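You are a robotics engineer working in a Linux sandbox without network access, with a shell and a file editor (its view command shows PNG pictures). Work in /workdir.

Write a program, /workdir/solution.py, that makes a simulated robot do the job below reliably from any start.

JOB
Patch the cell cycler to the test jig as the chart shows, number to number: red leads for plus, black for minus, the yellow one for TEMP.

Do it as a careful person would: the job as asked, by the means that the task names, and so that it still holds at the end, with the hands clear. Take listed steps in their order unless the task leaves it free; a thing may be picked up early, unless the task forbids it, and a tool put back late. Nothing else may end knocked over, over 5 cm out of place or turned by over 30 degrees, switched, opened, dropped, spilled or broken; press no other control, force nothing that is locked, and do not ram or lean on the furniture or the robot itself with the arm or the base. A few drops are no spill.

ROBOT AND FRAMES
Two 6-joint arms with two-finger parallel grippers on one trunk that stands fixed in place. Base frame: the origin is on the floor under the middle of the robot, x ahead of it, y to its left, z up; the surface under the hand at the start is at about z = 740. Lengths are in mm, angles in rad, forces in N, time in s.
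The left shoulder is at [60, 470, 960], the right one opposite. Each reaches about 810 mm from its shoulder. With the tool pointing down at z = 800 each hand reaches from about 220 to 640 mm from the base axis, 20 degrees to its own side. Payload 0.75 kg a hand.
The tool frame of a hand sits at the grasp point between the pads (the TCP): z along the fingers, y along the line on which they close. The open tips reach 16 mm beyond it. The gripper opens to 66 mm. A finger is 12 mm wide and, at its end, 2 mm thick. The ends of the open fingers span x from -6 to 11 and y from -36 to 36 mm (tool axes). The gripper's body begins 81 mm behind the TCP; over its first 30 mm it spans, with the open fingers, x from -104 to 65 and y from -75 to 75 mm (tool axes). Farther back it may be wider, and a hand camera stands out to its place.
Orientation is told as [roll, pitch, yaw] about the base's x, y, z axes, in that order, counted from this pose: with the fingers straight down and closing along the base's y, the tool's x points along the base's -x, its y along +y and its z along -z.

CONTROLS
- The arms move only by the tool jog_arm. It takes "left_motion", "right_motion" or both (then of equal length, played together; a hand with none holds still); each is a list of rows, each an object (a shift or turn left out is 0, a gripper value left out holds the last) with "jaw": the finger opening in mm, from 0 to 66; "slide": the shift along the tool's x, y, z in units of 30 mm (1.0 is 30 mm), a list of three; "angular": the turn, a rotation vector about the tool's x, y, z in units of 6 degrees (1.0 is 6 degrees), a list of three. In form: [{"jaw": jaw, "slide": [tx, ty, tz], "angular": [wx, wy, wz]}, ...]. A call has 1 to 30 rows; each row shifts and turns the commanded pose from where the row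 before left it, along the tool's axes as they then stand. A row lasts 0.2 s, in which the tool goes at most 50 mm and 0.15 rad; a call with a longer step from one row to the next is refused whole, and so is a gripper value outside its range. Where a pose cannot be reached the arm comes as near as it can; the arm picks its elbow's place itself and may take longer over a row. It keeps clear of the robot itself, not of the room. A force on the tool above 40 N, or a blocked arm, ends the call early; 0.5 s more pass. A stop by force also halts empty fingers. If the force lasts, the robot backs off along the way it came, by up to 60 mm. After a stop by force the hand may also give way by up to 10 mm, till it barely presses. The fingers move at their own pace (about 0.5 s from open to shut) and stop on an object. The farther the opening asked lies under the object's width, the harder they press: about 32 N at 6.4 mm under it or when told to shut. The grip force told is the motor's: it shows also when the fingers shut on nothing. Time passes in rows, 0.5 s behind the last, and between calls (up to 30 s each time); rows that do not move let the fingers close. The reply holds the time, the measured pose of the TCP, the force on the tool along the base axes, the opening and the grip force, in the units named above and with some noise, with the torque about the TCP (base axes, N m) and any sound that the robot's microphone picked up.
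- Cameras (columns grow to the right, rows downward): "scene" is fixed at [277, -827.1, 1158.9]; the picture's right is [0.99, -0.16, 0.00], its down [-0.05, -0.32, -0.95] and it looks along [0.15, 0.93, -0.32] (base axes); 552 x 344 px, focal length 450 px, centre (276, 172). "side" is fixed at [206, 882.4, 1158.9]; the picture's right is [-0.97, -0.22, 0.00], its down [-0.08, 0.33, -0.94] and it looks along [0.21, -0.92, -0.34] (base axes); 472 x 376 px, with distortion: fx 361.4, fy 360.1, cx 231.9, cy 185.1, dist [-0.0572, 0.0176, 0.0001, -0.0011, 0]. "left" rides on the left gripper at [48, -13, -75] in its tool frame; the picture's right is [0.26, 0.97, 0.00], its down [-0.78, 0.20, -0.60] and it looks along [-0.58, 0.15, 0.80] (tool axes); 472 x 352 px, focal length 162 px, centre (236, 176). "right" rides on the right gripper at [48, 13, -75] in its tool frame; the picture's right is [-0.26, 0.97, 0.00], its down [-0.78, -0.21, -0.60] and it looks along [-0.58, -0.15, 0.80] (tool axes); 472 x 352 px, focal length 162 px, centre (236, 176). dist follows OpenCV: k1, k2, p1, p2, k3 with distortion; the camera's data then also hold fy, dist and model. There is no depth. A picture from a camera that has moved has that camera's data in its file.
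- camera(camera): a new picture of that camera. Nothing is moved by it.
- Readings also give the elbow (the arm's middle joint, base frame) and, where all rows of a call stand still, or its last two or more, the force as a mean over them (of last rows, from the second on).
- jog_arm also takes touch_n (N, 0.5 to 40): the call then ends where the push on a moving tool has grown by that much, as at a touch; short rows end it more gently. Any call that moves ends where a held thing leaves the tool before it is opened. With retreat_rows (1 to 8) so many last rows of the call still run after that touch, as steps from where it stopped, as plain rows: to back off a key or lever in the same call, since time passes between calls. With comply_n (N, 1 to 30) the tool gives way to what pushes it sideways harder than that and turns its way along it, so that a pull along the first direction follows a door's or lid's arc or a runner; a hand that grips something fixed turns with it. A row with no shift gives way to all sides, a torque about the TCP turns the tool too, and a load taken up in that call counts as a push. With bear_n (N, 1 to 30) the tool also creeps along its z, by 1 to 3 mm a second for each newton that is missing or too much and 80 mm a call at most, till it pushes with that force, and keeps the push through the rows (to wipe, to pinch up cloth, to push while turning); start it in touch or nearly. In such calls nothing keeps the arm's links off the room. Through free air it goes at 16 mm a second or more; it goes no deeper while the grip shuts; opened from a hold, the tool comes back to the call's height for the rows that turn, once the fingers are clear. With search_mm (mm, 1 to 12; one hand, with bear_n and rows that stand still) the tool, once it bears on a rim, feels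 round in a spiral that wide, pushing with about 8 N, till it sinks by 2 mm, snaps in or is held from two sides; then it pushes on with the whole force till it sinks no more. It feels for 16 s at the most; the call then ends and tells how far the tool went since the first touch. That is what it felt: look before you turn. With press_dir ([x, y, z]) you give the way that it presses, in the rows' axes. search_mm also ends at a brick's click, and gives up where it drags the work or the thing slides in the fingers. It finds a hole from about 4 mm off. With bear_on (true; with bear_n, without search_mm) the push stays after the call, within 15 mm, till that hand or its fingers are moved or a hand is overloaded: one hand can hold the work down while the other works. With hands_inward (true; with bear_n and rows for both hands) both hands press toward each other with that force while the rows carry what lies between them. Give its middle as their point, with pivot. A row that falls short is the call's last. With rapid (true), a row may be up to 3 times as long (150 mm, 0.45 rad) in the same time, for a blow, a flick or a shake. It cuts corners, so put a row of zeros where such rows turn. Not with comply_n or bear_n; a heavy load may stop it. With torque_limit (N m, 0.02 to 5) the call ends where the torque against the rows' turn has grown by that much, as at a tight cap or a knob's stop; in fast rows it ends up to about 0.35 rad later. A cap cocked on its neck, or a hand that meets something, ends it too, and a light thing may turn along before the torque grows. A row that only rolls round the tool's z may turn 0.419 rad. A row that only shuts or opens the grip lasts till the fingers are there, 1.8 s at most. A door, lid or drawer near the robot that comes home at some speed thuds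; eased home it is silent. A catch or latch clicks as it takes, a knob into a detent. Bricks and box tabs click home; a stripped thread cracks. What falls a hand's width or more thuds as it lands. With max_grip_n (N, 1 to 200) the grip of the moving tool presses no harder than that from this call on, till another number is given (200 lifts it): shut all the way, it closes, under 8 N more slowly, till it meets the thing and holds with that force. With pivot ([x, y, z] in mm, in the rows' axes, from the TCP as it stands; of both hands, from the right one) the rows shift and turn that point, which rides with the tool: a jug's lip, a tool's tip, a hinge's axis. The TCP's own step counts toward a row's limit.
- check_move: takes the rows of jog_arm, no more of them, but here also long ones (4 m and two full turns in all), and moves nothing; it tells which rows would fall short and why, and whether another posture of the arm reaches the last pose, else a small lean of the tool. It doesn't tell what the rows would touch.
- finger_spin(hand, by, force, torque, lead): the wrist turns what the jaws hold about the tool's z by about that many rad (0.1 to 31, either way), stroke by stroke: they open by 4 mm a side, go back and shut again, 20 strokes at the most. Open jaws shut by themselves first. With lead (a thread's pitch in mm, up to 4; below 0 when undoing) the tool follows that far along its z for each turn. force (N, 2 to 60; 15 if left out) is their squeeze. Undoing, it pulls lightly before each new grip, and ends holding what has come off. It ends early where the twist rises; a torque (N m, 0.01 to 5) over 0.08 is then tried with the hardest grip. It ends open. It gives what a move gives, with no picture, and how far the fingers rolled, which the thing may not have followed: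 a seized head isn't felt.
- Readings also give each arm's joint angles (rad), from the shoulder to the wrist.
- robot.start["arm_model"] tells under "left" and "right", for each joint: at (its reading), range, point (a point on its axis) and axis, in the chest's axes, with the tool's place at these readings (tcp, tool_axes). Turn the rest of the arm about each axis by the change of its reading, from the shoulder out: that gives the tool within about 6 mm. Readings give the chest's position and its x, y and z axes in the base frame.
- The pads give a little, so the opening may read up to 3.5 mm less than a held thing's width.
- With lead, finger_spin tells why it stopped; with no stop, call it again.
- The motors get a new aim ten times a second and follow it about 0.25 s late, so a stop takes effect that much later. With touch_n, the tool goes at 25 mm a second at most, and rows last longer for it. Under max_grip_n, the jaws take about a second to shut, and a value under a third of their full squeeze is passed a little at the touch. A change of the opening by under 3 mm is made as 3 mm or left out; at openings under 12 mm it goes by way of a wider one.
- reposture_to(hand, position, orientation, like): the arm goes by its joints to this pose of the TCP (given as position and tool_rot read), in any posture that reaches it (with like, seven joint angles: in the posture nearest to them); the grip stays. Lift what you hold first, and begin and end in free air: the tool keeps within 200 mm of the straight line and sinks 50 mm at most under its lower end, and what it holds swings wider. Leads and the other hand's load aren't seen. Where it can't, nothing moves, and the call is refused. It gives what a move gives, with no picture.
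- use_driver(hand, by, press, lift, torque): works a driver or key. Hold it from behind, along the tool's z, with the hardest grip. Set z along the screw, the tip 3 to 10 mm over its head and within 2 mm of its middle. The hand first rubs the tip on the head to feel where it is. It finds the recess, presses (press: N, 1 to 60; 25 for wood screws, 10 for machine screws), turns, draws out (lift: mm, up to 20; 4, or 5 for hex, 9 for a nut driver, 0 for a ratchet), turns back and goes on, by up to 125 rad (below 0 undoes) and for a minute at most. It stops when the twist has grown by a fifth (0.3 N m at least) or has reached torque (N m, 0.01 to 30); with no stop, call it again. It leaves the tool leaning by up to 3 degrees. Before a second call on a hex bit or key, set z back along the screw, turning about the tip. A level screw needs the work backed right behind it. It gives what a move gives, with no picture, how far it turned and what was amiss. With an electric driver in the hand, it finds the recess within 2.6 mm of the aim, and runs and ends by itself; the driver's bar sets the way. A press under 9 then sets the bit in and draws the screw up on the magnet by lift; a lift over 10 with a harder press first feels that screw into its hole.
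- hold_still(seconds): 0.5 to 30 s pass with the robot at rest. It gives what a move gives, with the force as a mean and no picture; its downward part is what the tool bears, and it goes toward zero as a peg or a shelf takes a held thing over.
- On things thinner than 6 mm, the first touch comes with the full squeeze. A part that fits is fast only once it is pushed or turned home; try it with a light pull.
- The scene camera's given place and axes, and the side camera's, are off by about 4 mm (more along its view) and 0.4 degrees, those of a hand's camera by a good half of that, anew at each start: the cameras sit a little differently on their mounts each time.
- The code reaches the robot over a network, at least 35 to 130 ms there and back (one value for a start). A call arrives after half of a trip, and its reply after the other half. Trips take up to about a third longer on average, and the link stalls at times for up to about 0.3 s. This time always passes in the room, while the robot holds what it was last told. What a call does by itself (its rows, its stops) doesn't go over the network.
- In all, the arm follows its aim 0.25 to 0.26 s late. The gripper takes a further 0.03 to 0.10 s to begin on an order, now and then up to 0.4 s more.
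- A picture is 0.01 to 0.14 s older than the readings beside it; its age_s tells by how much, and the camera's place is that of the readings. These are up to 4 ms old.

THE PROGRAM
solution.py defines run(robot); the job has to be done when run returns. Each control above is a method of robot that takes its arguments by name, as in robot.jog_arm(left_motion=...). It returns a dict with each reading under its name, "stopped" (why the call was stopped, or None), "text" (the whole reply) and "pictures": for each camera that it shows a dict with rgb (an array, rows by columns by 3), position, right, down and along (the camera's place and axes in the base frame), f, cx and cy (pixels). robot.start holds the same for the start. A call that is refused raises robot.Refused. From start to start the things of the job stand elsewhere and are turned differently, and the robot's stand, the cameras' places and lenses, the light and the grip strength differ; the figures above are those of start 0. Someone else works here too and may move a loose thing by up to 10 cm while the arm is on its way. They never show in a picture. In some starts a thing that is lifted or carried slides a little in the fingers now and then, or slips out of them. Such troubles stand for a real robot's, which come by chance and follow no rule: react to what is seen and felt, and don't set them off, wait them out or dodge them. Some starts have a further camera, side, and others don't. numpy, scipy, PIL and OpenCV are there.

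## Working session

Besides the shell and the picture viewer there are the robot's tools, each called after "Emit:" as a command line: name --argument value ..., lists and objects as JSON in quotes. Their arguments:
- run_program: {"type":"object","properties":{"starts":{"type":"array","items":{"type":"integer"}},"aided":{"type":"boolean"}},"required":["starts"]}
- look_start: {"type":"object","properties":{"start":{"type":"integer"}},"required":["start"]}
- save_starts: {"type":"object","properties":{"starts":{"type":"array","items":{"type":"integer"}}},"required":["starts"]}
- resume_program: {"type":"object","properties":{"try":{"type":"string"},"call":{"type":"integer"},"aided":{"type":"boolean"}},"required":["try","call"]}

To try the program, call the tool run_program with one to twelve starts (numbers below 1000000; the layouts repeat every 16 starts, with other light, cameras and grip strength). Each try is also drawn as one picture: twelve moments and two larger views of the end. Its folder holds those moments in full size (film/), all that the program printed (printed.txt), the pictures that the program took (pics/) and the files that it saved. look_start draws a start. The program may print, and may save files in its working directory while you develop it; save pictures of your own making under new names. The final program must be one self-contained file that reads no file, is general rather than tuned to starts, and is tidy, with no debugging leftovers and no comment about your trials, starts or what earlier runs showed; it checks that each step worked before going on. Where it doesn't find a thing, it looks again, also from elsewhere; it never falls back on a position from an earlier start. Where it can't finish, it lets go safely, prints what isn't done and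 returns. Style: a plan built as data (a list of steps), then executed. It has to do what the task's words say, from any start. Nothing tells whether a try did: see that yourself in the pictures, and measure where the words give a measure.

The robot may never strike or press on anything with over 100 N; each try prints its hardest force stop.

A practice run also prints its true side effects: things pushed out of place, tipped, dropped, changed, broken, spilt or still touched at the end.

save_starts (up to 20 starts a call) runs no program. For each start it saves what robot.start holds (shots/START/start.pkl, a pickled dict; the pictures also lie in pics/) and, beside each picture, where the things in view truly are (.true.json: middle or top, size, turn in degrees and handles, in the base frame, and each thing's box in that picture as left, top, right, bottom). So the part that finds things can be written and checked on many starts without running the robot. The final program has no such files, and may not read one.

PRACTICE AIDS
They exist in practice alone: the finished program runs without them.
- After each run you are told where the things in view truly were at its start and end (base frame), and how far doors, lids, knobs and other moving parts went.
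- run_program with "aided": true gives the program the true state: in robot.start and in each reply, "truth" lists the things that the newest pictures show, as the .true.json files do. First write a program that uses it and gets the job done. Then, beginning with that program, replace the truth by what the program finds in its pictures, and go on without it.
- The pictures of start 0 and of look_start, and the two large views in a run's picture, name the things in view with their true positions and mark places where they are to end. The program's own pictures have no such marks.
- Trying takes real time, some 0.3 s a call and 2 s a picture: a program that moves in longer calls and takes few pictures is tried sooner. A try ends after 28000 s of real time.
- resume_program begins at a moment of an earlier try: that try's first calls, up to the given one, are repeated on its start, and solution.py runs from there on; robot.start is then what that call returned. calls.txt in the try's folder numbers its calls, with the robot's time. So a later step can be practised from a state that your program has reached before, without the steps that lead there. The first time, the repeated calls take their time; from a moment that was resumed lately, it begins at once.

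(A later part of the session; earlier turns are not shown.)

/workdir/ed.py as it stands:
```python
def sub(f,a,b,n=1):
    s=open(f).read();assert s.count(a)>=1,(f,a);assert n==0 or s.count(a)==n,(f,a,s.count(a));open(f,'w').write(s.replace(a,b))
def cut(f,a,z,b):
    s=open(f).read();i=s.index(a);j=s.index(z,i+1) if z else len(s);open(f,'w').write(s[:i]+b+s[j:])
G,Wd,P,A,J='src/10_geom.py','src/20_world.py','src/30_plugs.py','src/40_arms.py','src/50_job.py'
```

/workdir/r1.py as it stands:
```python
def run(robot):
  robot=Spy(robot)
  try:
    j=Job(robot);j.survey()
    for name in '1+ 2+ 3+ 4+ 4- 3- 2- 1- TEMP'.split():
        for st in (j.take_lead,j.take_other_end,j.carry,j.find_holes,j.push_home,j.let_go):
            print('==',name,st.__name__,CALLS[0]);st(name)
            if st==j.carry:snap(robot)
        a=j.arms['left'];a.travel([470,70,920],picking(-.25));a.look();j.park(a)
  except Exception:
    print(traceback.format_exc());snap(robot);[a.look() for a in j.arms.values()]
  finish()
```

Emit:
run_program --starts '[0,1,2]' --aided true

```text
start 0: the program ran to its end; ended at 157 s after 93 calls; force stops 0; side effects: patch red a is still touched; patch red b is still touched; picture: runs/011_start0/film.png
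truly, at the start (base frame, mm): red lead middle [297.0, 329.0, 742.0]; red plug middle [412.0, 335.0, 746.0], turned 85.0 degrees; red plug middle [409.0, 302.0, 746.0], turned 85.0 degrees; black lead middle [304.0, 254.0, 742.0]; black plug middle [418.0, 265.0, 746.0], turned 88.0 degrees; black plug middle [417.0, 232.0, 746.0], turned 88.0 degrees; red lead middle [312.0, 187.0, 742.0]; red plug middle [425.0, 200.0, 746.0], turned 88.0 degrees; red plug middle [425.0, 167.0, 746.0], turned 88.0 degrees; black lead middle [284.0, 102.0, 742.0]; black plug middle [397.0, 129.0, 746.0], turned 97.0 degrees; black plug middle [397.0, 96.0, 746.0], turned 90.0 degrees; yellow lead middle [296.0, 57.0, 743.0]; yellow plug middle [407.0, 63.0, 746.0], turned 82.0 degrees; yellow plug middle [411.0, 29.0, 746.0], turned 84.0 degrees; red lead middle [312.0, -16.0, 742.0]
truly, at the end (base frame, mm): red lead middle [297.0, 329.0, 742.0]; red plug middle [412.0, 335.0, 746.0], turned 85.0 degrees; red plug middle [409.0, 302.0, 746.0], turned 85.0 degrees; black lead middle [304.0, 254.0, 742.0]; black plug middle [418.0, 265.0, 746.0], turned 88.0 degrees; black plug middle [417.0, 232.0, 746.0], turned 88.0 degrees; red lead middle [312.0, 187.0, 742.0]; red plug middle [425.0, 200.0, 746.0], turned 88.0 degrees; red plug middle [425.0, 167.0, 746.0], turned 88.0 degrees; black lead middle [284.0, 102.0, 742.0]; black plug middle [397.0, 129.0, 746.0], turned 97.0 degrees; black plug middle [397.0, 96.0, 746.0], turned 90.0 degrees; yellow lead middle [296.0, 58.0, 743.0]; yellow plug middle [407.0, 63.0, 746.0], turned 82.0 degrees; yellow plug middle [411.0, 30.0, 746.0], turned 78.0 degrees; red lead middle [553.0, 143.0, 837.0]

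start 1: the program ran to its end; ended at 191 s after 121 calls; force stops 0; side effects: patch red a is still touched; patch red b is still touched; picture: runs/011_start1/film.png
truly, at the start (base frame, mm): red lead middle [312.0, 314.0, 742.0]; red plug middle [425.0, 330.0, 746.0], turned 90.0 degrees; red plug middle [425.0, 298.0, 746.0], turned 90.0 degrees; black lead middle [321.0, 259.0, 742.0]; black plug middle [436.0, 264.0, 746.0], turned 84.0 degrees; black plug middle [432.0, 231.0, 746.0], turned 84.0 degrees; red lead middle [273.0, 190.0, 742.0]; red plug middle [387.0, 198.0, 746.0], turned 86.0 degrees; red plug middle [385.0, 165.0, 746.0], turned 86.0 degrees; black lead middle [320.0, 120.0, 742.0]; black plug middle [434.0, 130.0, 746.0], turned 86.0 degrees; black plug middle [432.0, 97.0, 746.0], turned 86.0 degrees; yellow lead middle [291.0, 42.0, 742.0]; yellow plug middle [404.0, 61.0, 746.0], turned 91.0 degrees; yellow plug middle [405.0, 28.0, 746.0], turned 91.0 degrees; red lead middle [299.0, -20.0, 742.0]
truly, at the end (base frame, mm): red lead middle [312.0, 314.0, 742.0]; red plug middle [425.0, 330.0, 746.0], turned 90.0 degrees; red plug middle [425.0, 298.0, 746.0], turned 90.0 degrees; black lead middle [321.0, 259.0, 742.0]; black plug middle [436.0, 264.0, 746.0], turned 84.0 degrees; black plug middle [432.0, 231.0, 746.0], turned 84.0 degrees; red lead middle [273.0, 190.0, 742.0]; red plug middle [387.0, 198.0, 746.0], turned 86.0 degrees; red plug middle [385.0, 165.0, 746.0], turned 86.0 degrees; black lead middle [320.0, 120.0, 742.0]; black plug middle [434.0, 130.0, 746.0], turned 86.0 degrees; black plug middle [432.0, 97.0, 746.0], turned 86.0 degrees; yellow lead middle [291.0, 43.0, 742.0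]; yellow plug middle [404.0, 61.0, 746.0], turned 91.0 degrees; yellow plug middle [404.0, 29.0, 746.0], turned 86.0 degrees; red lead middle [551.0, 140.0, 836.0]

start 2: the program ran to its end; ended at 177 s after 101 calls; force stops 0; side effects: patch red a is still touched; patch red b is still touched; picture: runs/011_start2/film.png
truly, at the start (base frame, mm): red lead middle [318.0, 293.0, 742.0]; red plug middle [427.0, 329.0, 746.0], turned 100.0 degrees; red plug middle [433.0, 296.0, 746.0], turned 100.0 degrees; black lead middle [321.0, 242.0, 742.0]; black plug middle [434.0, 260.0, 746.0], turned 91.0 degrees; black plug middle [435.0, 227.0, 746.0], turned 91.0 degrees; red lead middle [297.0, 183.0, 742.0]; red plug middle [411.0, 197.0, 746.0], turned 89.0 degrees; red plug middle [410.0, 164.0, 746.0], turned 89.0 degrees; black lead middle [307.0, 109.0, 742.0]; black plug middle [419.0, 131.0, 746.0], turned 93.0 degrees; black plug middle [421.0, 98.0, 746.0], turned 93.0 degrees; yellow lead middle [290.0, 37.0, 742.0]; yellow plug middle [401.0, 65.0, 746.0], turned 96.0 degrees; yellow plug middle [404.0, 32.0, 746.0], turned 96.0 degrees; red lead middle [312.0, -16.0, 742.0]
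truly, at the end (base frame, mm): red lead middle [318.0, 293.0, 742.0]; red plug middle [427.0, 329.0, 746.0], turned 100.0 degrees; red plug middle [433.0, 296.0, 746.0], turned 100.0 degrees; black lead middle [321.0, 242.0, 742.0]; black plug middle [434.0, 260.0, 746.0], turned 91.0 degrees; black plug middle [435.0, 227.0, 746.0], turned 91.0 degrees; red lead middle [297.0, 183.0, 742.0]; red plug middle [411.0, 197.0, 746.0], turned 89.0 degrees; red plug middle [410.0, 164.0, 746.0], turned 89.0 degrees; black lead middle [307.0, 109.0, 742.0]; black plug middle [419.0, 131.0, 746.0], turned 93.0 degrees; black plug middle [421.0, 98.0, 746.0], turned 93.0 degrees; yellow lead middle [290.0, 38.0, 742.0]; yellow plug middle [401.0, 65.0, 746.0], turned 96.0 degrees; yellow plug middle [404.0, 32.0, 746.0], turned 95.0 degrees; red lead middle [539.0, 142.0, 852.0]
```

```bash
cd /workdir; for r in runs/011_start*; do echo $r; grep -v '^$' $r/printed.txt | grep -E '^(== .*let_go|real|.*Mishap|.*Error|  NOTE)' | tr '\n' ';'; echo; done; grep -v '^$' runs/011_start0/printed.txt | cut -c1-150 | tail -50
```

```text
runs/011_start0
    raise Mishap('the plug did not snap in');<run_path>.Mishap: the plug did not snap in;real s 158;
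runs/011_start1
    raise Mishap('the plug did not snap in');<run_path>.Mishap: the plug did not snap in;real s 217;
runs/011_start2
    raise Mishap('the pin did not find the hole');<run_path>.Mishap: the pin did not find the hole;real s 180;
  lying 28 [([432, 2, 746], 0, 1.22)]
  lying 30 [([433, 2, 746], 0, 1.23)]
  grip left (array([10.6,  0. ,  9.4,  0. ,  0.3]), 1.25) 10.4
== 1+ take_other_end 35
  hang 39 [384.1  41.7 832.2] [24.1  1.7 -2.8] [-0.3  1. ] 1.37
  hang 41 [376.3  40.6 835.8] [-7.9 -1.1  3.6] [-0.3  0.9] 1.4
  hang 43 [375.3  40.2 835.6] [-1.  -0.4 -0.3] [-0.2  0.8] 1.42
  hang 45 [374.2  39.9 836.2] [-1.1 -0.3  0.6] [-0.4  1.2] 1.41
  grip right (array([8.9, 0. , 6.4, 0. , 0.7]), 1.41) 10.1
== 1+ carry 46
== 1+ find_holes 52
  rims 53 {'1+': 1.0, '2+': 1.0, '3+': 1.0, '1-': 1.0}
  check 53 left (array([11.1,  0.7,  9.4,  0.3,  0.3]), 0.84) 10.4
  rims 55 {'1+': 1.0, '2+': 1.0, '3+': 0.9, '1-': 1.0, '2-': 0.7}
hop left [0. 0.] [-1.8  0.7  0.6] [ 1.   1.3 -2.2] [0.  0.8 7. ]
    [ 1.   0.8 -4.4] [ 2.4 -1.9  7.6]
  rims 58 {'1+': 1.0, '2+': 1.0, '3+': 0.9, '4+': 0.5, '1-': 0.6, '2-': 0.5}
  check 58 right (array([8.8, 0.6, 6.4, 0.1, 0.7]), 0.79) 10.1
  rims 60 {'1+': 1.0, '2+': 1.0, '3+': 1.0, '4+': 0.5, '1-': 0.9, '2-': 0.7}
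hop right [0. 0.] [0.6 2.7 4.4] [ 0.3 -0.4 -1.3] [3.6 7.2 0.5]
    [ 0.5 -0.6 -1.2] [-0.6 -1.  10.6]
  rims 64 {'1+': 1.0, '2+': 1.0, '3+': 1.0, '4+': 0.6, '1-': 0.9, '2-': 0.8}
hop right [-1.2  0.2] [0.4 0.3 4.7] [-0.9  0.5 -1.3] [-7.5 -9.3 15.4]
    [-0.9  0.4 -1.2] [ 0.6  1.1 10.5]
hop right [1.8 0.2] [ 2.1 -5.4 -0.4] [ 2.2 -2.9 -1.3] [ -7.6 -10.1  11.8]
    [ 2.3 -2.9 -1.2] [-5.5 -6.1 12.3]
hop right [1.8 0.5] [-2.9  4.1  1.4] [ 2.5 -0.4 -1.8] [6.2 8.  0.1]
    [ 2.9 -0.1 -2.1] [1.7 1.4 4.9]
hop right [-2.  -0.8] [1.3 0.4 2.6] [-1.8 -1.5 -1.3] [-1.4 -2.  11.6]
    [-1.7 -1.5 -1.3] [-0.9 -1.5 11. ]
hop right [1.  1.2] [ 1.8 -1.3  3.3] [ 1.6 -0.3 -5.9] [-4.  -7.5 12. ]
== 1+ push_home 77
push left 10 [ 1.   1.3 -8.3] [ 4.1 -1.   8.6] False
push left 14 [  1.5   1.3 -10.2] [-1.1 -0.1 12.1] False
push left 18 [  0.9   1.5 -15.1] [ 2.4 -1.1 13.4] True
push right 10 [ 1.7 -0.2 -8. ] [3.  2.1 9.8] False
push right 14 [ 1.7 -0.3 -7.9] [ 3.2  1.9 12.6] False
push right 18 [ 1.9 -0.4 -7.9] [-3.4 -4.2 17. ] False
push right 21 [ 2.5 -0.5 -8.4] [-5.9 -8.6 22.8] False
push right 24 [ 2.6 -0.8 -8.6] [ 7.8 10.9 23.7] False
push right 26 [ 2.4 -0.8 -9.6] [ 6.3  8.5 23.7] False
push right 28 [  2.3  -0.8 -10.3] [ 1.7 -0.7 25.5] False
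Traceback (most recent call last):
  File "solution.py", line 902, in run
    print('==',name,st.__name__,CALLS[0]);st(name)
                                          ~~^^^^^^
  File "solution.py", line 842, in push_home
    raise Mishap('the plug did not snap in')
<run_path>.Mishap: the plug did not snap in
real s 158
```

```bash
cd /workdir && ls && wc -l src/*.py dev.py r1.py ed.py show.py && cat mk.sh && cat src/10_geom.py src/20_world.py
```

```text
dbg.py
dev.py
e2.py
ed.py
kin.py
lib.py
mk.sh
mont.py
old
ortho.py
pics
r1.py
runs
shots
show.py
solution.py
src
start0
t1.py
t2.py
t3.py
t4.py
t5.py
v
  126 src/10_geom.py
  224 src/20_world.py
  155 src/30_plugs.py
  170 src/40_arms.py
  177 src/50_job.py
   43 dev.py
   12 r1.py
    5 ed.py
   24 show.py
  936 total
cd /workdir; cat src/[1-5]*.py > lib.py; cat src/*.py dev.py $1 > solution.py; python -c "import solution"
from contextlib import suppress

import numpy as np
import cv2
from scipy.spatial.transform import Rotation

# ---------------------------------------------------------------- geometry

HANDS = ('left', 'right')
X, Y, Z = np.eye(3)
TOOL_DOWN = np.diag([-1., 1., -1.])
TOOL_IN_WRIST = np.array([[0., 0, 1], [0, 1, 0], [-1, 0, 0]])
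UPPER_ARM = np.array([60., 0, 300])
FOREARM, HAND_LENGTH = 300., 199.7
SIDE = {'left': -1, 'right': 1}
deg = np.radians


def turn(vector):
    return cv2.Rodrigues(np.asarray(vector, float))[0]


def turn_vector(R):
    return Rotation.from_matrix(R).as_rotvec()


def unit(v):
    return v / (np.linalg.norm(v, axis=-1, keepdims=True) + 1e-12)


def norm(v):
    return np.linalg.norm(v, axis=-1)


def wrap(angle):
    return (angle + np.pi) % (2 * np.pi) - np.pi


def heading(yaw):
    return np.array([np.cos(yaw), np.sin(yaw), 0.])


class Chain:
    """Kinematics of one arm, with six joint angles from the shoulder out."""

    def __init__(self, hand, start):
        model = start['arm_model'][hand]
        self.sign = SIDE[hand]
        self.shoulder = np.round(start['chest position']) + model['point'][1]
        self.low, self.high = np.delete(model['range'], 2, axis=0).T

    def pose(self, q):
        R = turn(self.sign * q[0] * Z) @ turn(q[1] * Y)
        p = self.shoulder + R @ UPPER_ARM
        R = R @ turn((q[2] - np.pi / 2) * Y)
        p = p + FOREARM * R[:, 0]
        R = R @ turn(self.sign * q[3] * X) @ turn(q[4] * Y) @ turn(self.sign * q[5] * X)
        return p + HAND_LENGTH * R[:, 0], R @ TOOL_IN_WRIST

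    def joints(self, p, R, near=None):
        """Angles for a pose, the wrist bent as in `near`; out of reach the elbow is straight."""
        w = p - HAND_LENGTH * R[:, 2] - self.shoulder
        upper, crank = norm(UPPER_ARM), np.arctan2(UPPER_ARM[0], UPPER_ARM[2])
        bend = np.arccos(np.clip((w @ w - upper ** 2 - FOREARM ** 2) / (2 * upper * FOREARM), -1, 1))
        swing = np.arctan2(w[1], w[0])
        lean = (np.arctan2(norm(w[:2]), w[2])
                - np.arctan2(FOREARM * np.sin(bend), upper + FOREARM * np.cos(bend)))
        M = (turn(swing * Z) @ turn((lean + bend - np.pi / 2) * Y)).T @ R @ TOOL_IN_WRIST.T
        q = np.array([self.sign * swing, lean - crank, bend + crank,
                      self.sign * np.arctan2(M[1, 0], -M[2, 0]), np.arccos(np.clip(M[0, 0], -1, 1)),
                      self.sign * np.arctan2(M[0, 1], M[0, 2])])
        other = np.r_[q[:3], wrap(q[3] + np.pi), -q[4], wrap(q[5] + np.pi)]
        return other if near is not None and norm(other - near) < norm(q - near) else q

    def jacobian(self, q, point=np.zeros(3)):
        """Shift of a tool-frame point (rows 0-2) and turn of the tool (rows 3-5) per joint."""
        p, R = self.pose(q)
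        moved = [self.pose(q + step) for step in 1e-5 * np.eye(6)]
        return np.array([np.r_[a + B @ point - p - R @ point, turn_vector(B @ R.T)] for a, B in moved]).T / 1e-5


class View:
    """A picture and the pose of the camera that took it; pixel centres are whole numbers."""

    def __init__(self, picture, pose=None):
        self.picture = picture
        self.rgb = np.asarray(picture['rgb'], np.float32)
        self.focal = np.array([picture['f'], picture.get('fy', picture['f'])])
        self.centre = np.array([picture['cx'], picture['cy']]) - .5
        self.dist = picture.get('dist')
        self.p, self.R = pose or (np.array(picture['position'], float),
                                  np.array([picture[k] for k in ('right', 'down', 'along')], float).T)

    def depth(self, points):
        return (points - self.p) @ self.R[:, 2]

    def pixel(self, points):
        c = (points - self.p) @ self.R
        xy = c[..., :2] / np.maximum(c[..., 2:], 1.)
        if self.dist is not None:
            k1, k2, p1, p2, k3 = self.dist
            x, y = xy[..., 0], xy[..., 1]
            r = x * x + y * y
            gain = 1 + k1 * r + k2 * r ** 2 + k3 * r ** 3
            xy = np.stack([x * gain + 2 * p1 * x * y + p2 * (r + 2 * x * x),
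                           y * gain + p1 * (r + 2 * y * y) + 2 * p2 * x * y], -1)
        return xy * self.focal + self.centre

    def ray(self, uv):
        xy = (np.asarray(uv, float) - self.centre) / self.focal
        return unit(np.concatenate([xy, np.ones_like(xy[..., :1])], -1) @ self.R.T)

    def on_level(self, uv, z):
        ray = self.ray(uv)
        return self.p + ray * (z - self.p[2]) / ray[..., 2:]


def sample(image, uv):
    """Bilinear values of an image at pixels of any shape; NaN outside."""
    count = uv[..., 0].size
    grid = np.zeros((count // 512 + 1, 512, 2), np.float32)
    grid.reshape(-1, 2)[:count] = np.clip(uv, -9, 9999).reshape(-1, 2)
    values = cv2.remap(image, grid, None, cv2.INTER_LINEAR, borderValue=(np.nan,) * 4)
    return values.reshape(-1, *image.shape[2:])[:count].reshape(uv.shape[:-1] + image.shape[2:])


# ---------------------------------------------------------------- boxes and calibration

TABLE = 740.
BOXES = ('cycler', 'jig')
BOX_TOP = {'cycler': TABLE + 67.5, 'jig': TABLE + 42.5}
BOX_OUTLINE = {'cycler': ((-51, -142), (109, 98)), 'jig': ((-51, -142), (169, 98))}
SOCKETS = {f'{n}{pole}': (x, 115. - 46 * n) for pole, x in (('+', 21.), ('-', -21.)) for n in (1, 2, 3, 4)}
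SOCKETS['TEMP'] = (-1., -115.)
SOCKET_RADIUS = 10.35
COLOUR = {name: {'+': 'red', '-': 'black'}.get(name[-1], 'yellow') for name in SOCKETS}
ALL_SOCKETS = [(box, name) for box in BOXES for name in SOCKETS]
RING = np.array([heading(a) for a in np.arange(32) * np.pi / 16])


def round_spots(rgb):
    """Colour and pixel of every red, yellow or dark elliptic spot."""
    r, g, b = np.moveaxis(rgb, -1, 0)
    value = rgb.max(-1)
    masks = {'red': (r > 1.35 * g) & (r > 1.2 * b) & (r > 60) & (g < 1.5 * b + 10),
             'yellow': (r > 1.3 * b) & (g > 1.2 * b) & (r > .9 * g) & (r > 80) & (r < 1.6 * g),
             'black': value < .62 * cv2.morphologyEx(value, cv2.MORPH_CLOSE, np.ones((31, 31)))}
    spots = []
    for colour, mask in masks.items():
        outlines, tree = cv2.findContours(mask.astype(np.uint8), cv2.RETR_CCOMP, cv2.CHAIN_APPROX_NONE)
        for k, outline in enumerate(outlines):
            if tree[0][k][3] < 0 and len(outline) >= 16:
                centre, axes, _ = cv2.fitEllipse(outline)
                if min(axes) > max(5, .4 * max(axes)) and abs(
                        cv2.contourArea(outline) / (np.pi / 4 * axes[0] * axes[1]) - 1) < .08:
                    spots.append((colour, np.array(centre)))
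    return spots


def socket_edges(view, centres, reach):
    """Points on the sockets' rims: socket, place on the rim, pixel and outward normal."""
    rim = view.pixel(centres[:, None] + SOCKET_RADIUS * RING)
    spoke = rim - view.pixel(centres)[:, None]
    tangent = np.roll(rim, -1, 1) - np.roll(rim, 1, 1)
    normal = unit(tangent[..., ::-1] * [1, -1])
    normal *= np.sign((spoke * normal).sum(-1, keepdims=True))
    steps = np.arange(-reach - 1, reach + 1.01, .25)
    blue = sample(view.rgb[..., 2], rim[:, :, None] + steps[:, None] * normal[:, :, None])
    valid = np.isfinite(blue).all(-1) & ((view.depth(centres) > 30) & (norm(spoke).min(1) > 2.2))[:, None]
    blue = np.nan_to_num(blue)
    rise, steps = blue[..., 6:] - blue[..., :-6], steps[3:-3]
    peak, top = rise.argmax(-1), rise.max(-1)
    valid &= (top > 18) & (peak > 1) & (peak < len(steps) - 2)
    weight = np.maximum(rise - .5 * top[..., None], 0) * (abs(steps - steps[peak][..., None]) < 1.6)
    shift = weight @ steps / (weight.sum(-1) + 1e-9)
    socket, place = np.nonzero(valid)
    return socket, place, (rim + shift[..., None] * normal)[valid], normal[valid]


class World:
    """Kalman estimate of both boxes' places and of each arm's joint and camera errors."""

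    ARM_SPREAD = np.r_[.02, .02, .02, .06, .06, .08,        # joint offsets
                       .002, .003, .003, .008, .008, .01,   # joint play, new after every long move
                       3., 3., 3.,                          # offset of the position reading
                       1.6, 1.6, 2.2, .005, .005, .005]     # camera mount
    BOX_SPREAD = np.array([60., 60., .3])

    def __init__(self, start):
        self.chain = {hand: Chain(hand, start) for hand in HANDS}
        self.mount = {}
        for hand in HANDS:
            tool = Rotation.from_euler('xyz', start[hand + '_tool_rot']).as_matrix() @ TOOL_DOWN
            self.mount[hand] = (np.array([47.65, 12.65 * SIDE[hand], -75.]),
                                turn(turn_vector(tool.T @ View(start['pictures'][hand]).R)))
        self.part = {'cycler': np.arange(3), 'jig': np.arange(3, 6),
                     'left': np.arange(6, 27), 'right': np.arange(27, 48)}
        self.state = np.zeros(48)
        self.cov = np.diag(np.r_[self.BOX_SPREAD, self.BOX_SPREAD, self.ARM_SPREAD, self.ARM_SPREAD] ** 2)
        self.found = set()

    def tool(self, hand, q, state=None):
        """True pose of the tool at read joint angles."""
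        e = (self.state if state is None else state)[self.part[hand]]
        p, R = self.chain[hand].pose(q + e[:6] + e[6:12])
        return p + e[12:15], R

    def joints(self, hand, p, R, near=None):
        """Joint readings at which the tool truly has this pose."""
        e = self.state[self.part[hand]]
        return self.chain[hand].joints(p - e[12:15], R, near) - e[:6] - e[6:12]

    def camera_in_tool(self, hand, state=None):
        e = (self.state if state is None else state)[self.part[hand]]
        return self.mount[hand][0] + e[15:18], turn(e[18:]) @ self.mount[hand][1]

    def camera(self, hand, q, state=None):
        p, R = self.tool(hand, q, state)
        offset, axes = self.camera_in_tool(hand, state)
        return p + R @ offset, R @ axes

    def box(self, box, state=None):
        x, y, yaw = (self.state if state is None else state)[self.part[box]]
        return np.array([x, y, BOX_TOP[box]]), turn(yaw * Z)

    def socket(self, box, name):
        p, R = self.box(box)
        return p + R[:, :2] @ SOCKETS[name]

    def sockets(self, state=None):
        local = np.array(list(SOCKETS.values()))
        return np.concatenate([p + local @ R[:, :2].T for p, R in (self.box(b, state) for b in BOXES)])

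    def loosen(self, hand, travel):
        """The joints' play is known the less the farther they have moved."""
        play = self.part[hand][6:12]
        keep = np.exp(-travel / .25)
        self.state[play] *= keep
        self.cov[play] *= keep
        self.cov[:, play] *= keep
        self.cov[play, play] += (1 - keep ** 2) * self.ARM_SPREAD[6:12] ** 2

    def solve(self, hand, misfit, state=None, rounds=4):
        """Robust iterated Kalman step for residuals given in standard deviations."""
        used = np.r_[np.arange(6), self.part[hand]]
        state = (self.state if state is None else state).copy()
        prior = np.linalg.inv(self.cov)
        for _ in range(rounds):
            r = misfit(state)
            J = np.zeros((len(r), len(state)))
            for k in used:
                nudged = state.copy()
                nudged[k] += 1e-5
                J[:, k] = (misfit(nudged) - r) / 1e-5
            step = np.zeros(len(state))
            for width in (20., 8., 4., 2., 1., 1., 1.):
                weight = 1 / (1 + ((r + J @ step) / width) ** 2) ** 2
                information = prior + J.T * weight @ J
                step = -np.linalg.solve(information, prior @ (state - self.state) + J.T * weight @ r)
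            state += step
        return state, np.linalg.inv(information)

    def find_boxes(self, hand, q, view):
        """Match the socket pattern to the round spots of a picture; returns the boxes seen."""
        spots = round_spots(view.rgb)
        if len(spots) < 5:
            return []
        uv = np.array([s[1] for s in spots])
        pattern = np.array([complex(*xy) for xy in SOCKETS.values()])
        alike = np.array([[COLOUR[name] == s[0] for s in spots] for name in SOCKETS])
        index, pixels, seen = [], [], []
        for b, box in enumerate(BOXES):
            places = view.on_level(uv, BOX_TOP[box])
            around = np.nan_to_num(sample(view.rgb, view.pixel(places[:, None] + 14 * RING)))
            r, g, bl = np.median(around, axis=1).T
            fits = alike & (view.ray(uv)[:, 2] < -.2) & ((bl > 1.3 * r) == (box == 'jig')) & (g < 1.25 * bl)
            w = places[:, 0] + 1j * places[:, 1]
            pairs, best = np.argwhere(fits), (0,)
            for i, m in pairs:
                for j, n in pairs[pairs[:, 0] > i]:
                    spin = (w[n] - w[m]) / (pattern[j] - pattern[i])
                    if abs(abs(spin) - 1) < .2 and spin.real > 0:
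                        origin = w[m] - spin * pattern[i]
                        gap = np.where(fits, abs((origin + spin * pattern)[:, None] - w), 99)
                        score = np.maximum(0, 1 - (gap.min(1) / 9) ** 2).sum()
                        if score > best[0]:
                            best = (score, origin, spin, gap)
            if best[0] < 4.5:
                continue
            _, origin, spin, gap = best
            hit = np.flatnonzero(gap.min(1) < 9)
            if 8 not in hit and len(set(hit % 4)) < 4:
                continue
            part, place = self.part[box], np.array([origin.real, origin.imag, np.angle(spin)])
            if box not in self.found:
                self.state[part] = place
                self.cov[part], self.cov[:, part] = 0, 0
                self.cov[part, part] = self.BOX_SPREAD ** 2
                self.found.add(box)
            seen.append(box)
            index += list(9 * b + hit)
            pixels += list(uv[gap.argmin(1)[hit]])

        def misfit(state, spread):
            view.p, view.R = self.camera(hand, q, state)
            return (view.pixel(self.sockets(state)[index]) - pixels).ravel() / spread

        if seen:
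            rough, _ = self.solve(hand, lambda s: misfit(s, 6.))
            self.state, self.cov = self.solve(hand, lambda s: misfit(s, 1.5), rough)
            view.p, view.R = self.camera(hand, q)
        return seen

    def best_shift(self, view):
        """The shift of the camera, by up to a centimetre, that lays the sockets best on the picture."""
        centres = self.sockets()
        centres = centres[(view.depth(centres) > 30) & np.isfinite(sample(view.rgb[..., 2], view.pixel(centres)))]
        centres = centres[np.argsort(norm(centres - view.p))[:6]]
        shifts = np.mgrid[-10:11:2., -10:11:2., -8:9:1.].reshape(3, -1).T
        inner, outer = (sample(view.rgb[..., 2], view.pixel(centres[:, None] + radius * RING[::2] - shifts[:, None, None]))
                        for radius in (SOCKET_RADIUS - 2.5, SOCKET_RADIUS + 2.5))
        rise = np.nan_to_num(np.clip((outer - inner) / (outer + 20) * 3, -1, 1)).mean(-1)
        return shifts[((np.maximum(rise, 0) ** 2).sum(1) - norm(shifts) / 60).argmax()]

    def track(self, hand, q, view):
        """Refine the estimate on the sockets' rims; returns the share of each rim that fits."""
        self.cov[np.arange(6), np.arange(6)] += np.tile([.1, .1, .0005], 2) ** 2
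        shown, state, cov = np.zeros(len(ALL_SOCKETS)), self.state, self.cov
        view.p = view.p + self.best_shift(view)
        for reach in (3.5, 2.):
            socket, place, uv, normal = socket_edges(view, self.sockets(state), reach)
            if len(socket) < 25:
                shown[:] = 0
                break

            def misfit(s):
                view.p, view.R = self.camera(hand, q, s)
                rim = self.sockets(s)[socket] + SOCKET_RADIUS * RING[place]
                return ((view.pixel(rim) - uv) * normal).sum(1) / .9

            state, cov = self.solve(hand, misfit, state, rounds=2)
            shown = np.bincount(socket[abs(misfit(state)) < .8], minlength=len(shown)) / len(RING)
        if (shown > .55).sum() >= 2 or shown.max() > .7:
            self.state, self.cov = state, cov
        else:
            shown[:] = 0
        view.p, view.R = self.camera(hand, q)
        return dict(zip(ALL_SOCKETS, shown))
```

```bash
cd /workdir && cat src/30_plugs.py src/40_arms.py
```

```text
# ---------------------------------------------------------------- seeing plugs

PIN_TIP, BODY_FRONT, PLUG_END = 26., 12., -26.   # along a plug, from its middle
PLUG_RADIUS = 6.2
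SEEN = .58                                       # least score of a match that counts

# A finger as two convex pieces: tool x, distance outward from the pad, tool z.
FINGER = [np.array(piece, float) for piece in (
    [(8, 0, 16), (-4, 0, 16), (8, 2.5, 16), (-4, 2.5, 16), (19, 5.5, -38), (19, 22, -38),
     (-29, 8, -57), (-29, 28, -57), (12, 8, -60), (12, 28, -60)],
    [(19, 5.5, -38), (19, 24, -38), (26, 6, -47), (26, 28, -47), (27, 7, -56), (27, 30, -56),
     (20, 8, -80), (20, 30, -80), (-29, 8, -57), (-29, 28, -57), (-29, 8, -100), (-29, 30, -100)])]

# Stretches of a plug's outline: along, across, and the outward direction in the same terms.
OUTLINE = np.array(
    [[(s, side * PLUG_RADIUS, 0, side) for s in along]
     for along in ((-16, -12, -8, -4), (1, 4, 7, 10)) for side in (-1, 1)]
    + [[(s, side * r, 0, side) for s, r in ((-20, 4.2), (-22, 3.7), (-24, 3.2), (-27.5, 2.1))] for side in (-1, 1)]
    + [[(BODY_FRONT, side * r, 1, 0) for r in (3., 3.6, 4.2, 4.8)] for side in (-1, 1)]
    + [[(s, side * 2., 0, side) for s in (17, 19, 21)] + [(PIN_TIP - .1, side * .5, 1, 0)] for side in (-1, 1)])
PIN = slice(8, 10)
SCATTER = np.random.default_rng(0).uniform(-1, 1, (240, 5)) * (np.arange(240) > 0)[:, None]


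def ramp(value, low, high):
    return np.clip((value - low) / (high - low), 0, 1)


def colour_maps(rgb):
    """For each lead colour, how much every pixel looks like it (0 to 1)."""
    r, g, b = np.moveaxis(cv2.GaussianBlur(rgb, (0, 0), .6) + 6, -1, 0)
    hue = (g - b) / np.maximum(r - b, 1)
    return {'red': ramp(r / g, 1.15, 1.6) * ramp(r / b, 1.1, 1.4) * ramp(hue, .5, .3),
            'yellow': ramp(g / b, 1.2, 1.55) * ramp(r / g, .8, .95) * ramp(hue, .35, .55),
            'black': (ramp(g / r, 1.75, 1.35) * ramp(r / g, 1.6, 1.25) * ramp(b / r, 1.9, 1.5)
                      * ramp(g / b, 1.5, 1.25) * ramp(g, 140, 95))}


def finger_mask(picture, camera, opening):
    """Pixels that the hand's own fingers cover."""
    view = View(picture, camera)
    mask = np.zeros(view.rgb.shape[:2], np.uint8)
    for side in (-1, 1):
        for piece in FINGER:
            corners = view.pixel((piece + opening / 2 * Y) * [1, side, 1])
            cv2.fillConvexPoly(mask, cv2.convexHull(np.round(corners).astype(np.int32)), 1)
    return mask > 0


class Plug:
    """A plug's colour, its middle, the direction of its pin and how well it was seen."""

    def __init__(self, colour, centre, axis, score=0.):
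        self.colour, self.centre, self.axis, self.score = colour, centre, axis, score

    def at(self, along):
        return self.centre + along * self.axis

    def seen_from(self, p, R):
        return Plug(self.colour, R.T @ (self.centre - p), R.T @ self.axis, self.score)

    @property
    def yaw(self):
        return np.arctan2(self.axis[1], self.axis[0])


class HandView(View):
    """A hand camera's picture, prepared for matching plugs; the fingers are left out."""

    def __init__(self, picture, pose, camera, opening):
        super().__init__(picture, pose)
        hidden = np.where(finger_mask(picture, camera, opening), np.nan, 0).astype(np.float32)
        self.shade = np.log(cv2.GaussianBlur(self.rgb, (0, 0), .5) + 15) + hidden[..., None]
        self.like = {colour: like + hidden for colour, like in colour_maps(self.rgb).items()}

    def evidence(self, colour, centres, axes, gap):
        """Per pose and point of the outline: how clearly the picture shows that edge (0 to 1)."""
        across = unit(np.cross(axes, centres - self.p))
        lip = np.cross(axes, across) * np.sign(((centres - self.p) * axes).sum(1) + BODY_FRONT)[:, None]
        frame = np.stack([axes, across, lip], 1)
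        s, t, ds, dt = OUTLINE.reshape(-1, 4).T
        bulge = np.sqrt(PLUG_RADIUS ** 2 - t * t) * (s == BODY_FRONT)

        def values(image, outward):
            points = centres[:, None] + np.c_[s + outward * ds, t + outward * dt, bulge] @ frame
            return sample(image, self.pixel(points).reshape(-1, *OUTLINE.shape[:2], 2))

        contrast = norm(values(self.shade, gap) - values(self.shade, -gap))
        like = values(self.like[colour], -2.2)
        beyond = np.nan_to_num(values(self.like[colour], 2.6))
        like = like * (1 - .5 * beyond)
        like[:, PIN] = 1 - .7 * like[:, PIN]
        return like * np.tanh(contrast / .3) * (1 + .2 * contrast)

    def match(self, colour, centres, axes, gap=1.8):
        """How well plugs at these poses fit the picture; about 1 for a clear one."""
        parts = np.nan_to_num(self.evidence(colour, centres, axes, gap), nan=.25).mean(-1)
        return np.exp(np.log(parts + .05).mean(-1)) - .05

    def refine(self, plug, shifts, leans=()):
        """The best fitting pose within the given shifts of the middle and changes of the axis."""
        shifts, leans = np.array(shifts), np.reshape(leans, (-1, 3))
        centre, axis = plug.centre, plug.axis
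        for scale, gap in ((1, 1.8), (.6, 1.5), (.35, 1.1), (.2, .8), (.1, .7)):
            centres = centre + scale * SCATTER[:, :len(shifts)] @ shifts
            axes = unit(axis + scale * SCATTER[:, 5 - len(leans):] @ leans)
            best = np.argsort(-self.match(plug.colour, centres, axes, gap))[:5]
            centre, axis = centres[best].mean(0), unit(axes[best].mean(0))
        return Plug(plug.colour, centre, axis, self.match(plug.colour, centre[None], axis[None])[0])

    def lying_plugs(self, colour, level, inside):
        """Plugs of one colour on a level surface, at places for which inside() holds."""
        size = self.focal[0] / max(self.p[2] - level, 60)
        solid = cv2.blur(np.nan_to_num(self.like[colour]), (int(6 * size) | 1,) * 2) > .6
        stride = max(1, int(2.4 * size))
        seeds = np.argwhere(solid[::stride, ::stride])[:, ::-1] * stride
        seeds = self.on_level(seeds[self.ray(seeds)[:, 2] < -.55], level + PLUG_RADIUS)
        seeds = seeds[inside(seeds)]
        around = sample(self.shade, self.pixel(seeds[:, None] + 10 * RING))
        apart = np.nan_to_num(norm(around - sample(self.shade, self.pixel(seeds))[:, None]), nan=1) > .2
        along = np.nan_to_num(sample(self.like[colour], self.pixel(seeds[:, None] + 9 * RING))) > .4
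        seed, way = np.nonzero(np.roll(apart, 8, 1) & np.roll(apart, -8, 1) & along & np.roll(along, 16, 1))
        centres, axes, plugs = seeds[seed], RING[way], []
        score = self.match(colour, centres, axes) if len(seed) else np.zeros(1)
        while score.max() > .45:
            k = score.argmax()
            ways = [self.refine(Plug(colour, centres[k] + shift * axes[k], way * axes[k]),
                                [2.5 * X, 2.5 * Y], .12 * np.cross(Z, axes[k])) for way, shift in ((1, 0), (-1, -8))]
            plugs.append(max(ways, key=lambda plug: plug.score + .3 * self.shine(plug)))
            offset = centres - centres[k]
            score[(abs(offset @ axes[k]) < 28) & (norm(np.cross(offset, axes[k])) < 8)] = 0
        return [plug for plug in plugs if plug.score > SEEN]

    def shine(self, plug):
        """How much whiter the pin is than the body."""
        pin, body = (sample(self.shade, self.pixel(plug.at(np.c_[along]))).min(1).mean()
                     for along in ([16, 19, 22], [-9, -3, 3]))
        return np.nan_to_num(pin - body)

    def hanging_plug(self, colour, near, width, height):
        """The plug that hangs pin down within a given distance of a place."""
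        ahead = unit(near - self.p)
        side = unit(np.cross(Z, ahead))
        grid = np.mgrid[-width:width:2., -height:height:2.].reshape(2, -1).T
        seeds = near + grid @ [side, Z]
        body = sample(self.like[colour], self.pixel(seeds[:, None] + np.c_[[-6, 0, 6, 12]] * Z))
        beside = sample(self.shade, self.pixel(seeds[:, None] + np.c_[[-11, 11]] * side))
        apart = np.nan_to_num(norm(beside - sample(self.shade, self.pixel(seeds))[:, None]), nan=.3).min(1)
        seeds = seeds[np.argsort(-np.nan_to_num(body).mean(1) * np.minimum(apart, .4))[:500]]
        stretch = 1 + np.arange(-width, width + 1, 7)[:, None, None] / norm(near - self.p)
        centres = (self.p + stretch * (seeds - self.p)).reshape(-1, 3)
        best = centres[self.match(colour, centres, np.tile(-Z, (len(centres), 1))).argmax()]
        return self.refine(Plug(colour, best, -Z), [7 * unit(best - self.p), 1.5 * side, 1.5 * Z], .07 * side)


# ---------------------------------------------------------------- moving the arms

TILT = deg(33)                                               # of a held plug against the tool's x
STIFFNESS = 1000. * np.array([350, 200, 600, 100, 150, 40])  # N mm per rad, for each joint
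STILL = np.array([.4, .4, .6, 4, 2, 4]) / 1000               # joint steps too small to be worth taking


class Mishap(Exception):
    """Something did not work; the step goes on from whatever the hands then hold."""


def picking(yaw, tilt=TILT):
    """Tool axes to take a lying plug; the camera is on the pin's side and looks down."""
    return turn(yaw * Z) @ turn(-tilt * Y) @ turn(np.pi * Z) @ TOOL_DOWN


def plugging(yaw):
    """Tool axes to hold a plug pin down; the camera is underneath and looks ahead."""
    return turn(yaw * Z) @ turn((TILT - np.pi / 2) * Y) @ TOOL_DOWN


class Arm:
    """One arm: its readings, the joint angles it aims at, and the plug it holds (tool frame)."""

    def __init__(self, robot, world, hand):
        self.robot, self.world, self.hand = robot, world, hand
        self.chain, self.inward = world.chain[hand], SIDE[hand]
        self.other = self.plug = self.q = None
        self.read(robot.start)
        self.aim = self.q

    def read(self, reply):
        p, angles, joints, self.force, self.torque, self.opening = (
            np.array(reply[f'{self.hand}_{key}'])
            for key in ('position', 'tool_rot', 'joint angles', 'force', 'wrist_torque', 'grip_width'))
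        q = self.chain.joints(p, Rotation.from_euler('xyz', angles).as_matrix() @ TOOL_DOWN, np.delete(joints, 2))
        if self.q is not None:
            self.world.loosen(self.hand, abs(q - self.q).max())
        self.q = q

    @property
    def pose(self):
        return self.world.tool(self.hand, self.q)

    @property
    def tip(self):
        p, R = self.pose
        return p + R @ self.plug.at(PIN_TIP)

    def look(self, find=False):
        picture = self.robot.camera(camera=self.hand)['pictures'][self.hand]
        view = HandView(picture, self.world.camera(self.hand, self.q),
                        self.world.camera_in_tool(self.hand), self.opening)
        view.boxes = self.world.find_boxes(self.hand, self.q, view) if find else []
        view.rims = self.world.track(self.hand, self.q, view)
        return view

    def reaches(self, p, R):
        q = self.world.joints(self.hand, p, R)
        return q[2] > .45 and (q > self.chain.low + .05).all() and (q < self.chain.high - .05).all()

    def lag(self, q):
        """Reading minus aim of each joint, after it rose (row 0) or fell (row 1)."""
        reach = norm((self.chain.pose(q)[0] - self.chain.shoulder)[:2])
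        sag = [np.interp(reach, (350, 550, 680), values) for values in ((-1, 2.5, 8), (28, 41, 58))]
        return np.array([[-3, sag[0], -3, -5, -8, -6], [4, sag[1], 15, 7, 6, 7]]) / 1000

    def aims(self, path):
        """Aims that lead the joints along a path in spite of their friction."""
        q, lag, aims = self.q, self.q - self.aim, []
        for goal in path:
            moves = abs(goal - q) > STILL
            q, lag = np.where(moves, goal, q), np.where(moves, np.where(goal > q, *self.lag(goal)), lag)
            aims.append(q - lag)
        return aims

    def line(self, p, R, count):
        p0, R0 = self.pose
        spin, path = turn_vector(R0.T @ R), [self.q]
        for u in eased(count):
            path.append(self.world.joints(self.hand, p0 + u * (p - p0), R0 @ turn(u * spin), path[-1]))
        return path[1:]

    def rows(self, aims):
        (p, R), rows = self.chain.pose(self.aim), []
        for to, axes in map(self.chain.pose, aims):
            spin = turn_vector(R.T @ axes)
            count = 1 + int(max(norm(to - p) / 48, norm(spin) / .145))
            rows += [{'slide': ((R @ turn(spin * k / count)).T @ (to - p) / count / 30).tolist(),
                      'angular': (spin / count / deg(6)).tolist()} for k in range(count)]
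            p, R = to, axes
        return rows

    def note(self, reply):
        """Take in a reply; a stop or a lost plug is a mishap."""
        lost = False
        for arm in (self, self.other):
            arm.read(reply)
            if arm.plug and arm.opening < 2:
                arm.plug, lost = None, True
        if reply['stopped']:
            for arm in (self, self.other):
                arm.aim = arm.q - arm.lag(arm.q).mean(0)
                with suppress(self.robot.Refused):
                    arm.read(arm.reposture(arm.aim))
        if lost or reply['stopped']:
            raise Mishap(reply['stopped'] or 'a plug slipped from the fingers')
        return reply

    def reposture(self, aim):
        p, R = self.chain.pose(aim)
        reply = self.robot.reposture_to(
            hand=self.hand, position=p.tolist(), like=np.insert(aim, 2, 0).tolist(),
            orientation=Rotation.from_matrix(R @ TOOL_DOWN).as_euler('xyz').tolist())
        self.aim = aim
        return reply

    def travel(self, p, R):
        """Go by the joints, through free air."""
        q = self.world.joints(self.hand, np.asarray(p, float), R)
        if min(q[4], self.q[4]) < .25:
            with suppress(self.robot.Refused):
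                return self.note(self.reposture(self.aims([q])[0]))
        steps = eased(3 + int(8 * abs(q - self.q).max() + norm(p - self.pose[0]) / 50))
        return jog({self: self.aims([self.q + u * (q - self.q) for u in steps])})

    def move(self, p, R=None, **options):
        return move({self: (np.asarray(p, float), self.pose[1] if R is None else R)}, **options)

    def jaw(self, opening):
        if opening:
            self.plug = None
        jog({self: [self.aim]}, opening)

    def bearing(self, force):
        """The change of aim with which the fingertips bear down by this much more."""
        return -force * self.chain.jacobian(self.q, 10 * Z)[2] / STIFFNESS

    def press(self, force):
        """Set the motors' torques so that the fingertips bear straight down with this force."""
        torques = self.chain.jacobian(self.q).T @ np.r_[self.force, 1000 * self.torque]
        change = torques / STIFFNESS + self.bearing(force)
        return jog({self: [self.aim + u * change for u in (.6, 1)]})


def eased(count):
    u = np.arange(1, count + 1) / count
    return u * u * (3 - 2 * u)


def jog(aims, jaw=None):
    """Play each given arm's aims, all at the same time."""
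    rows = {arm.hand + '_motion': arm.rows(path) for arm, path in aims.items()}
    count = max(map(len, rows.values()))
    grip = {} if jaw is None else {'jaw': jaw}
    rows = {key: [{**row, **grip} for row in some + [{}] * (count - len(some))] for key, some in rows.items()}
    for arm, path in aims.items():
        arm.aim = path[-1]
    for first in range(0, count, 30):
        reply = arm.note(arm.robot.jog_arm(**{key: some[first:first + 30] for key, some in rows.items()}))
    return reply


def move(goals, step=25, jaw=None):
    """Take each given arm along a straight line to its pose."""
    count = 3 + int(max(max(1.5 * norm(p - arm.pose[0]) / step, 11 * norm(turn_vector(arm.pose[1].T @ R)))
                        for arm, (p, R) in goals.items()))
    return jog({arm: arm.aims(arm.line(p, R, count)) for arm, (p, R) in goals.items()}, jaw)
```

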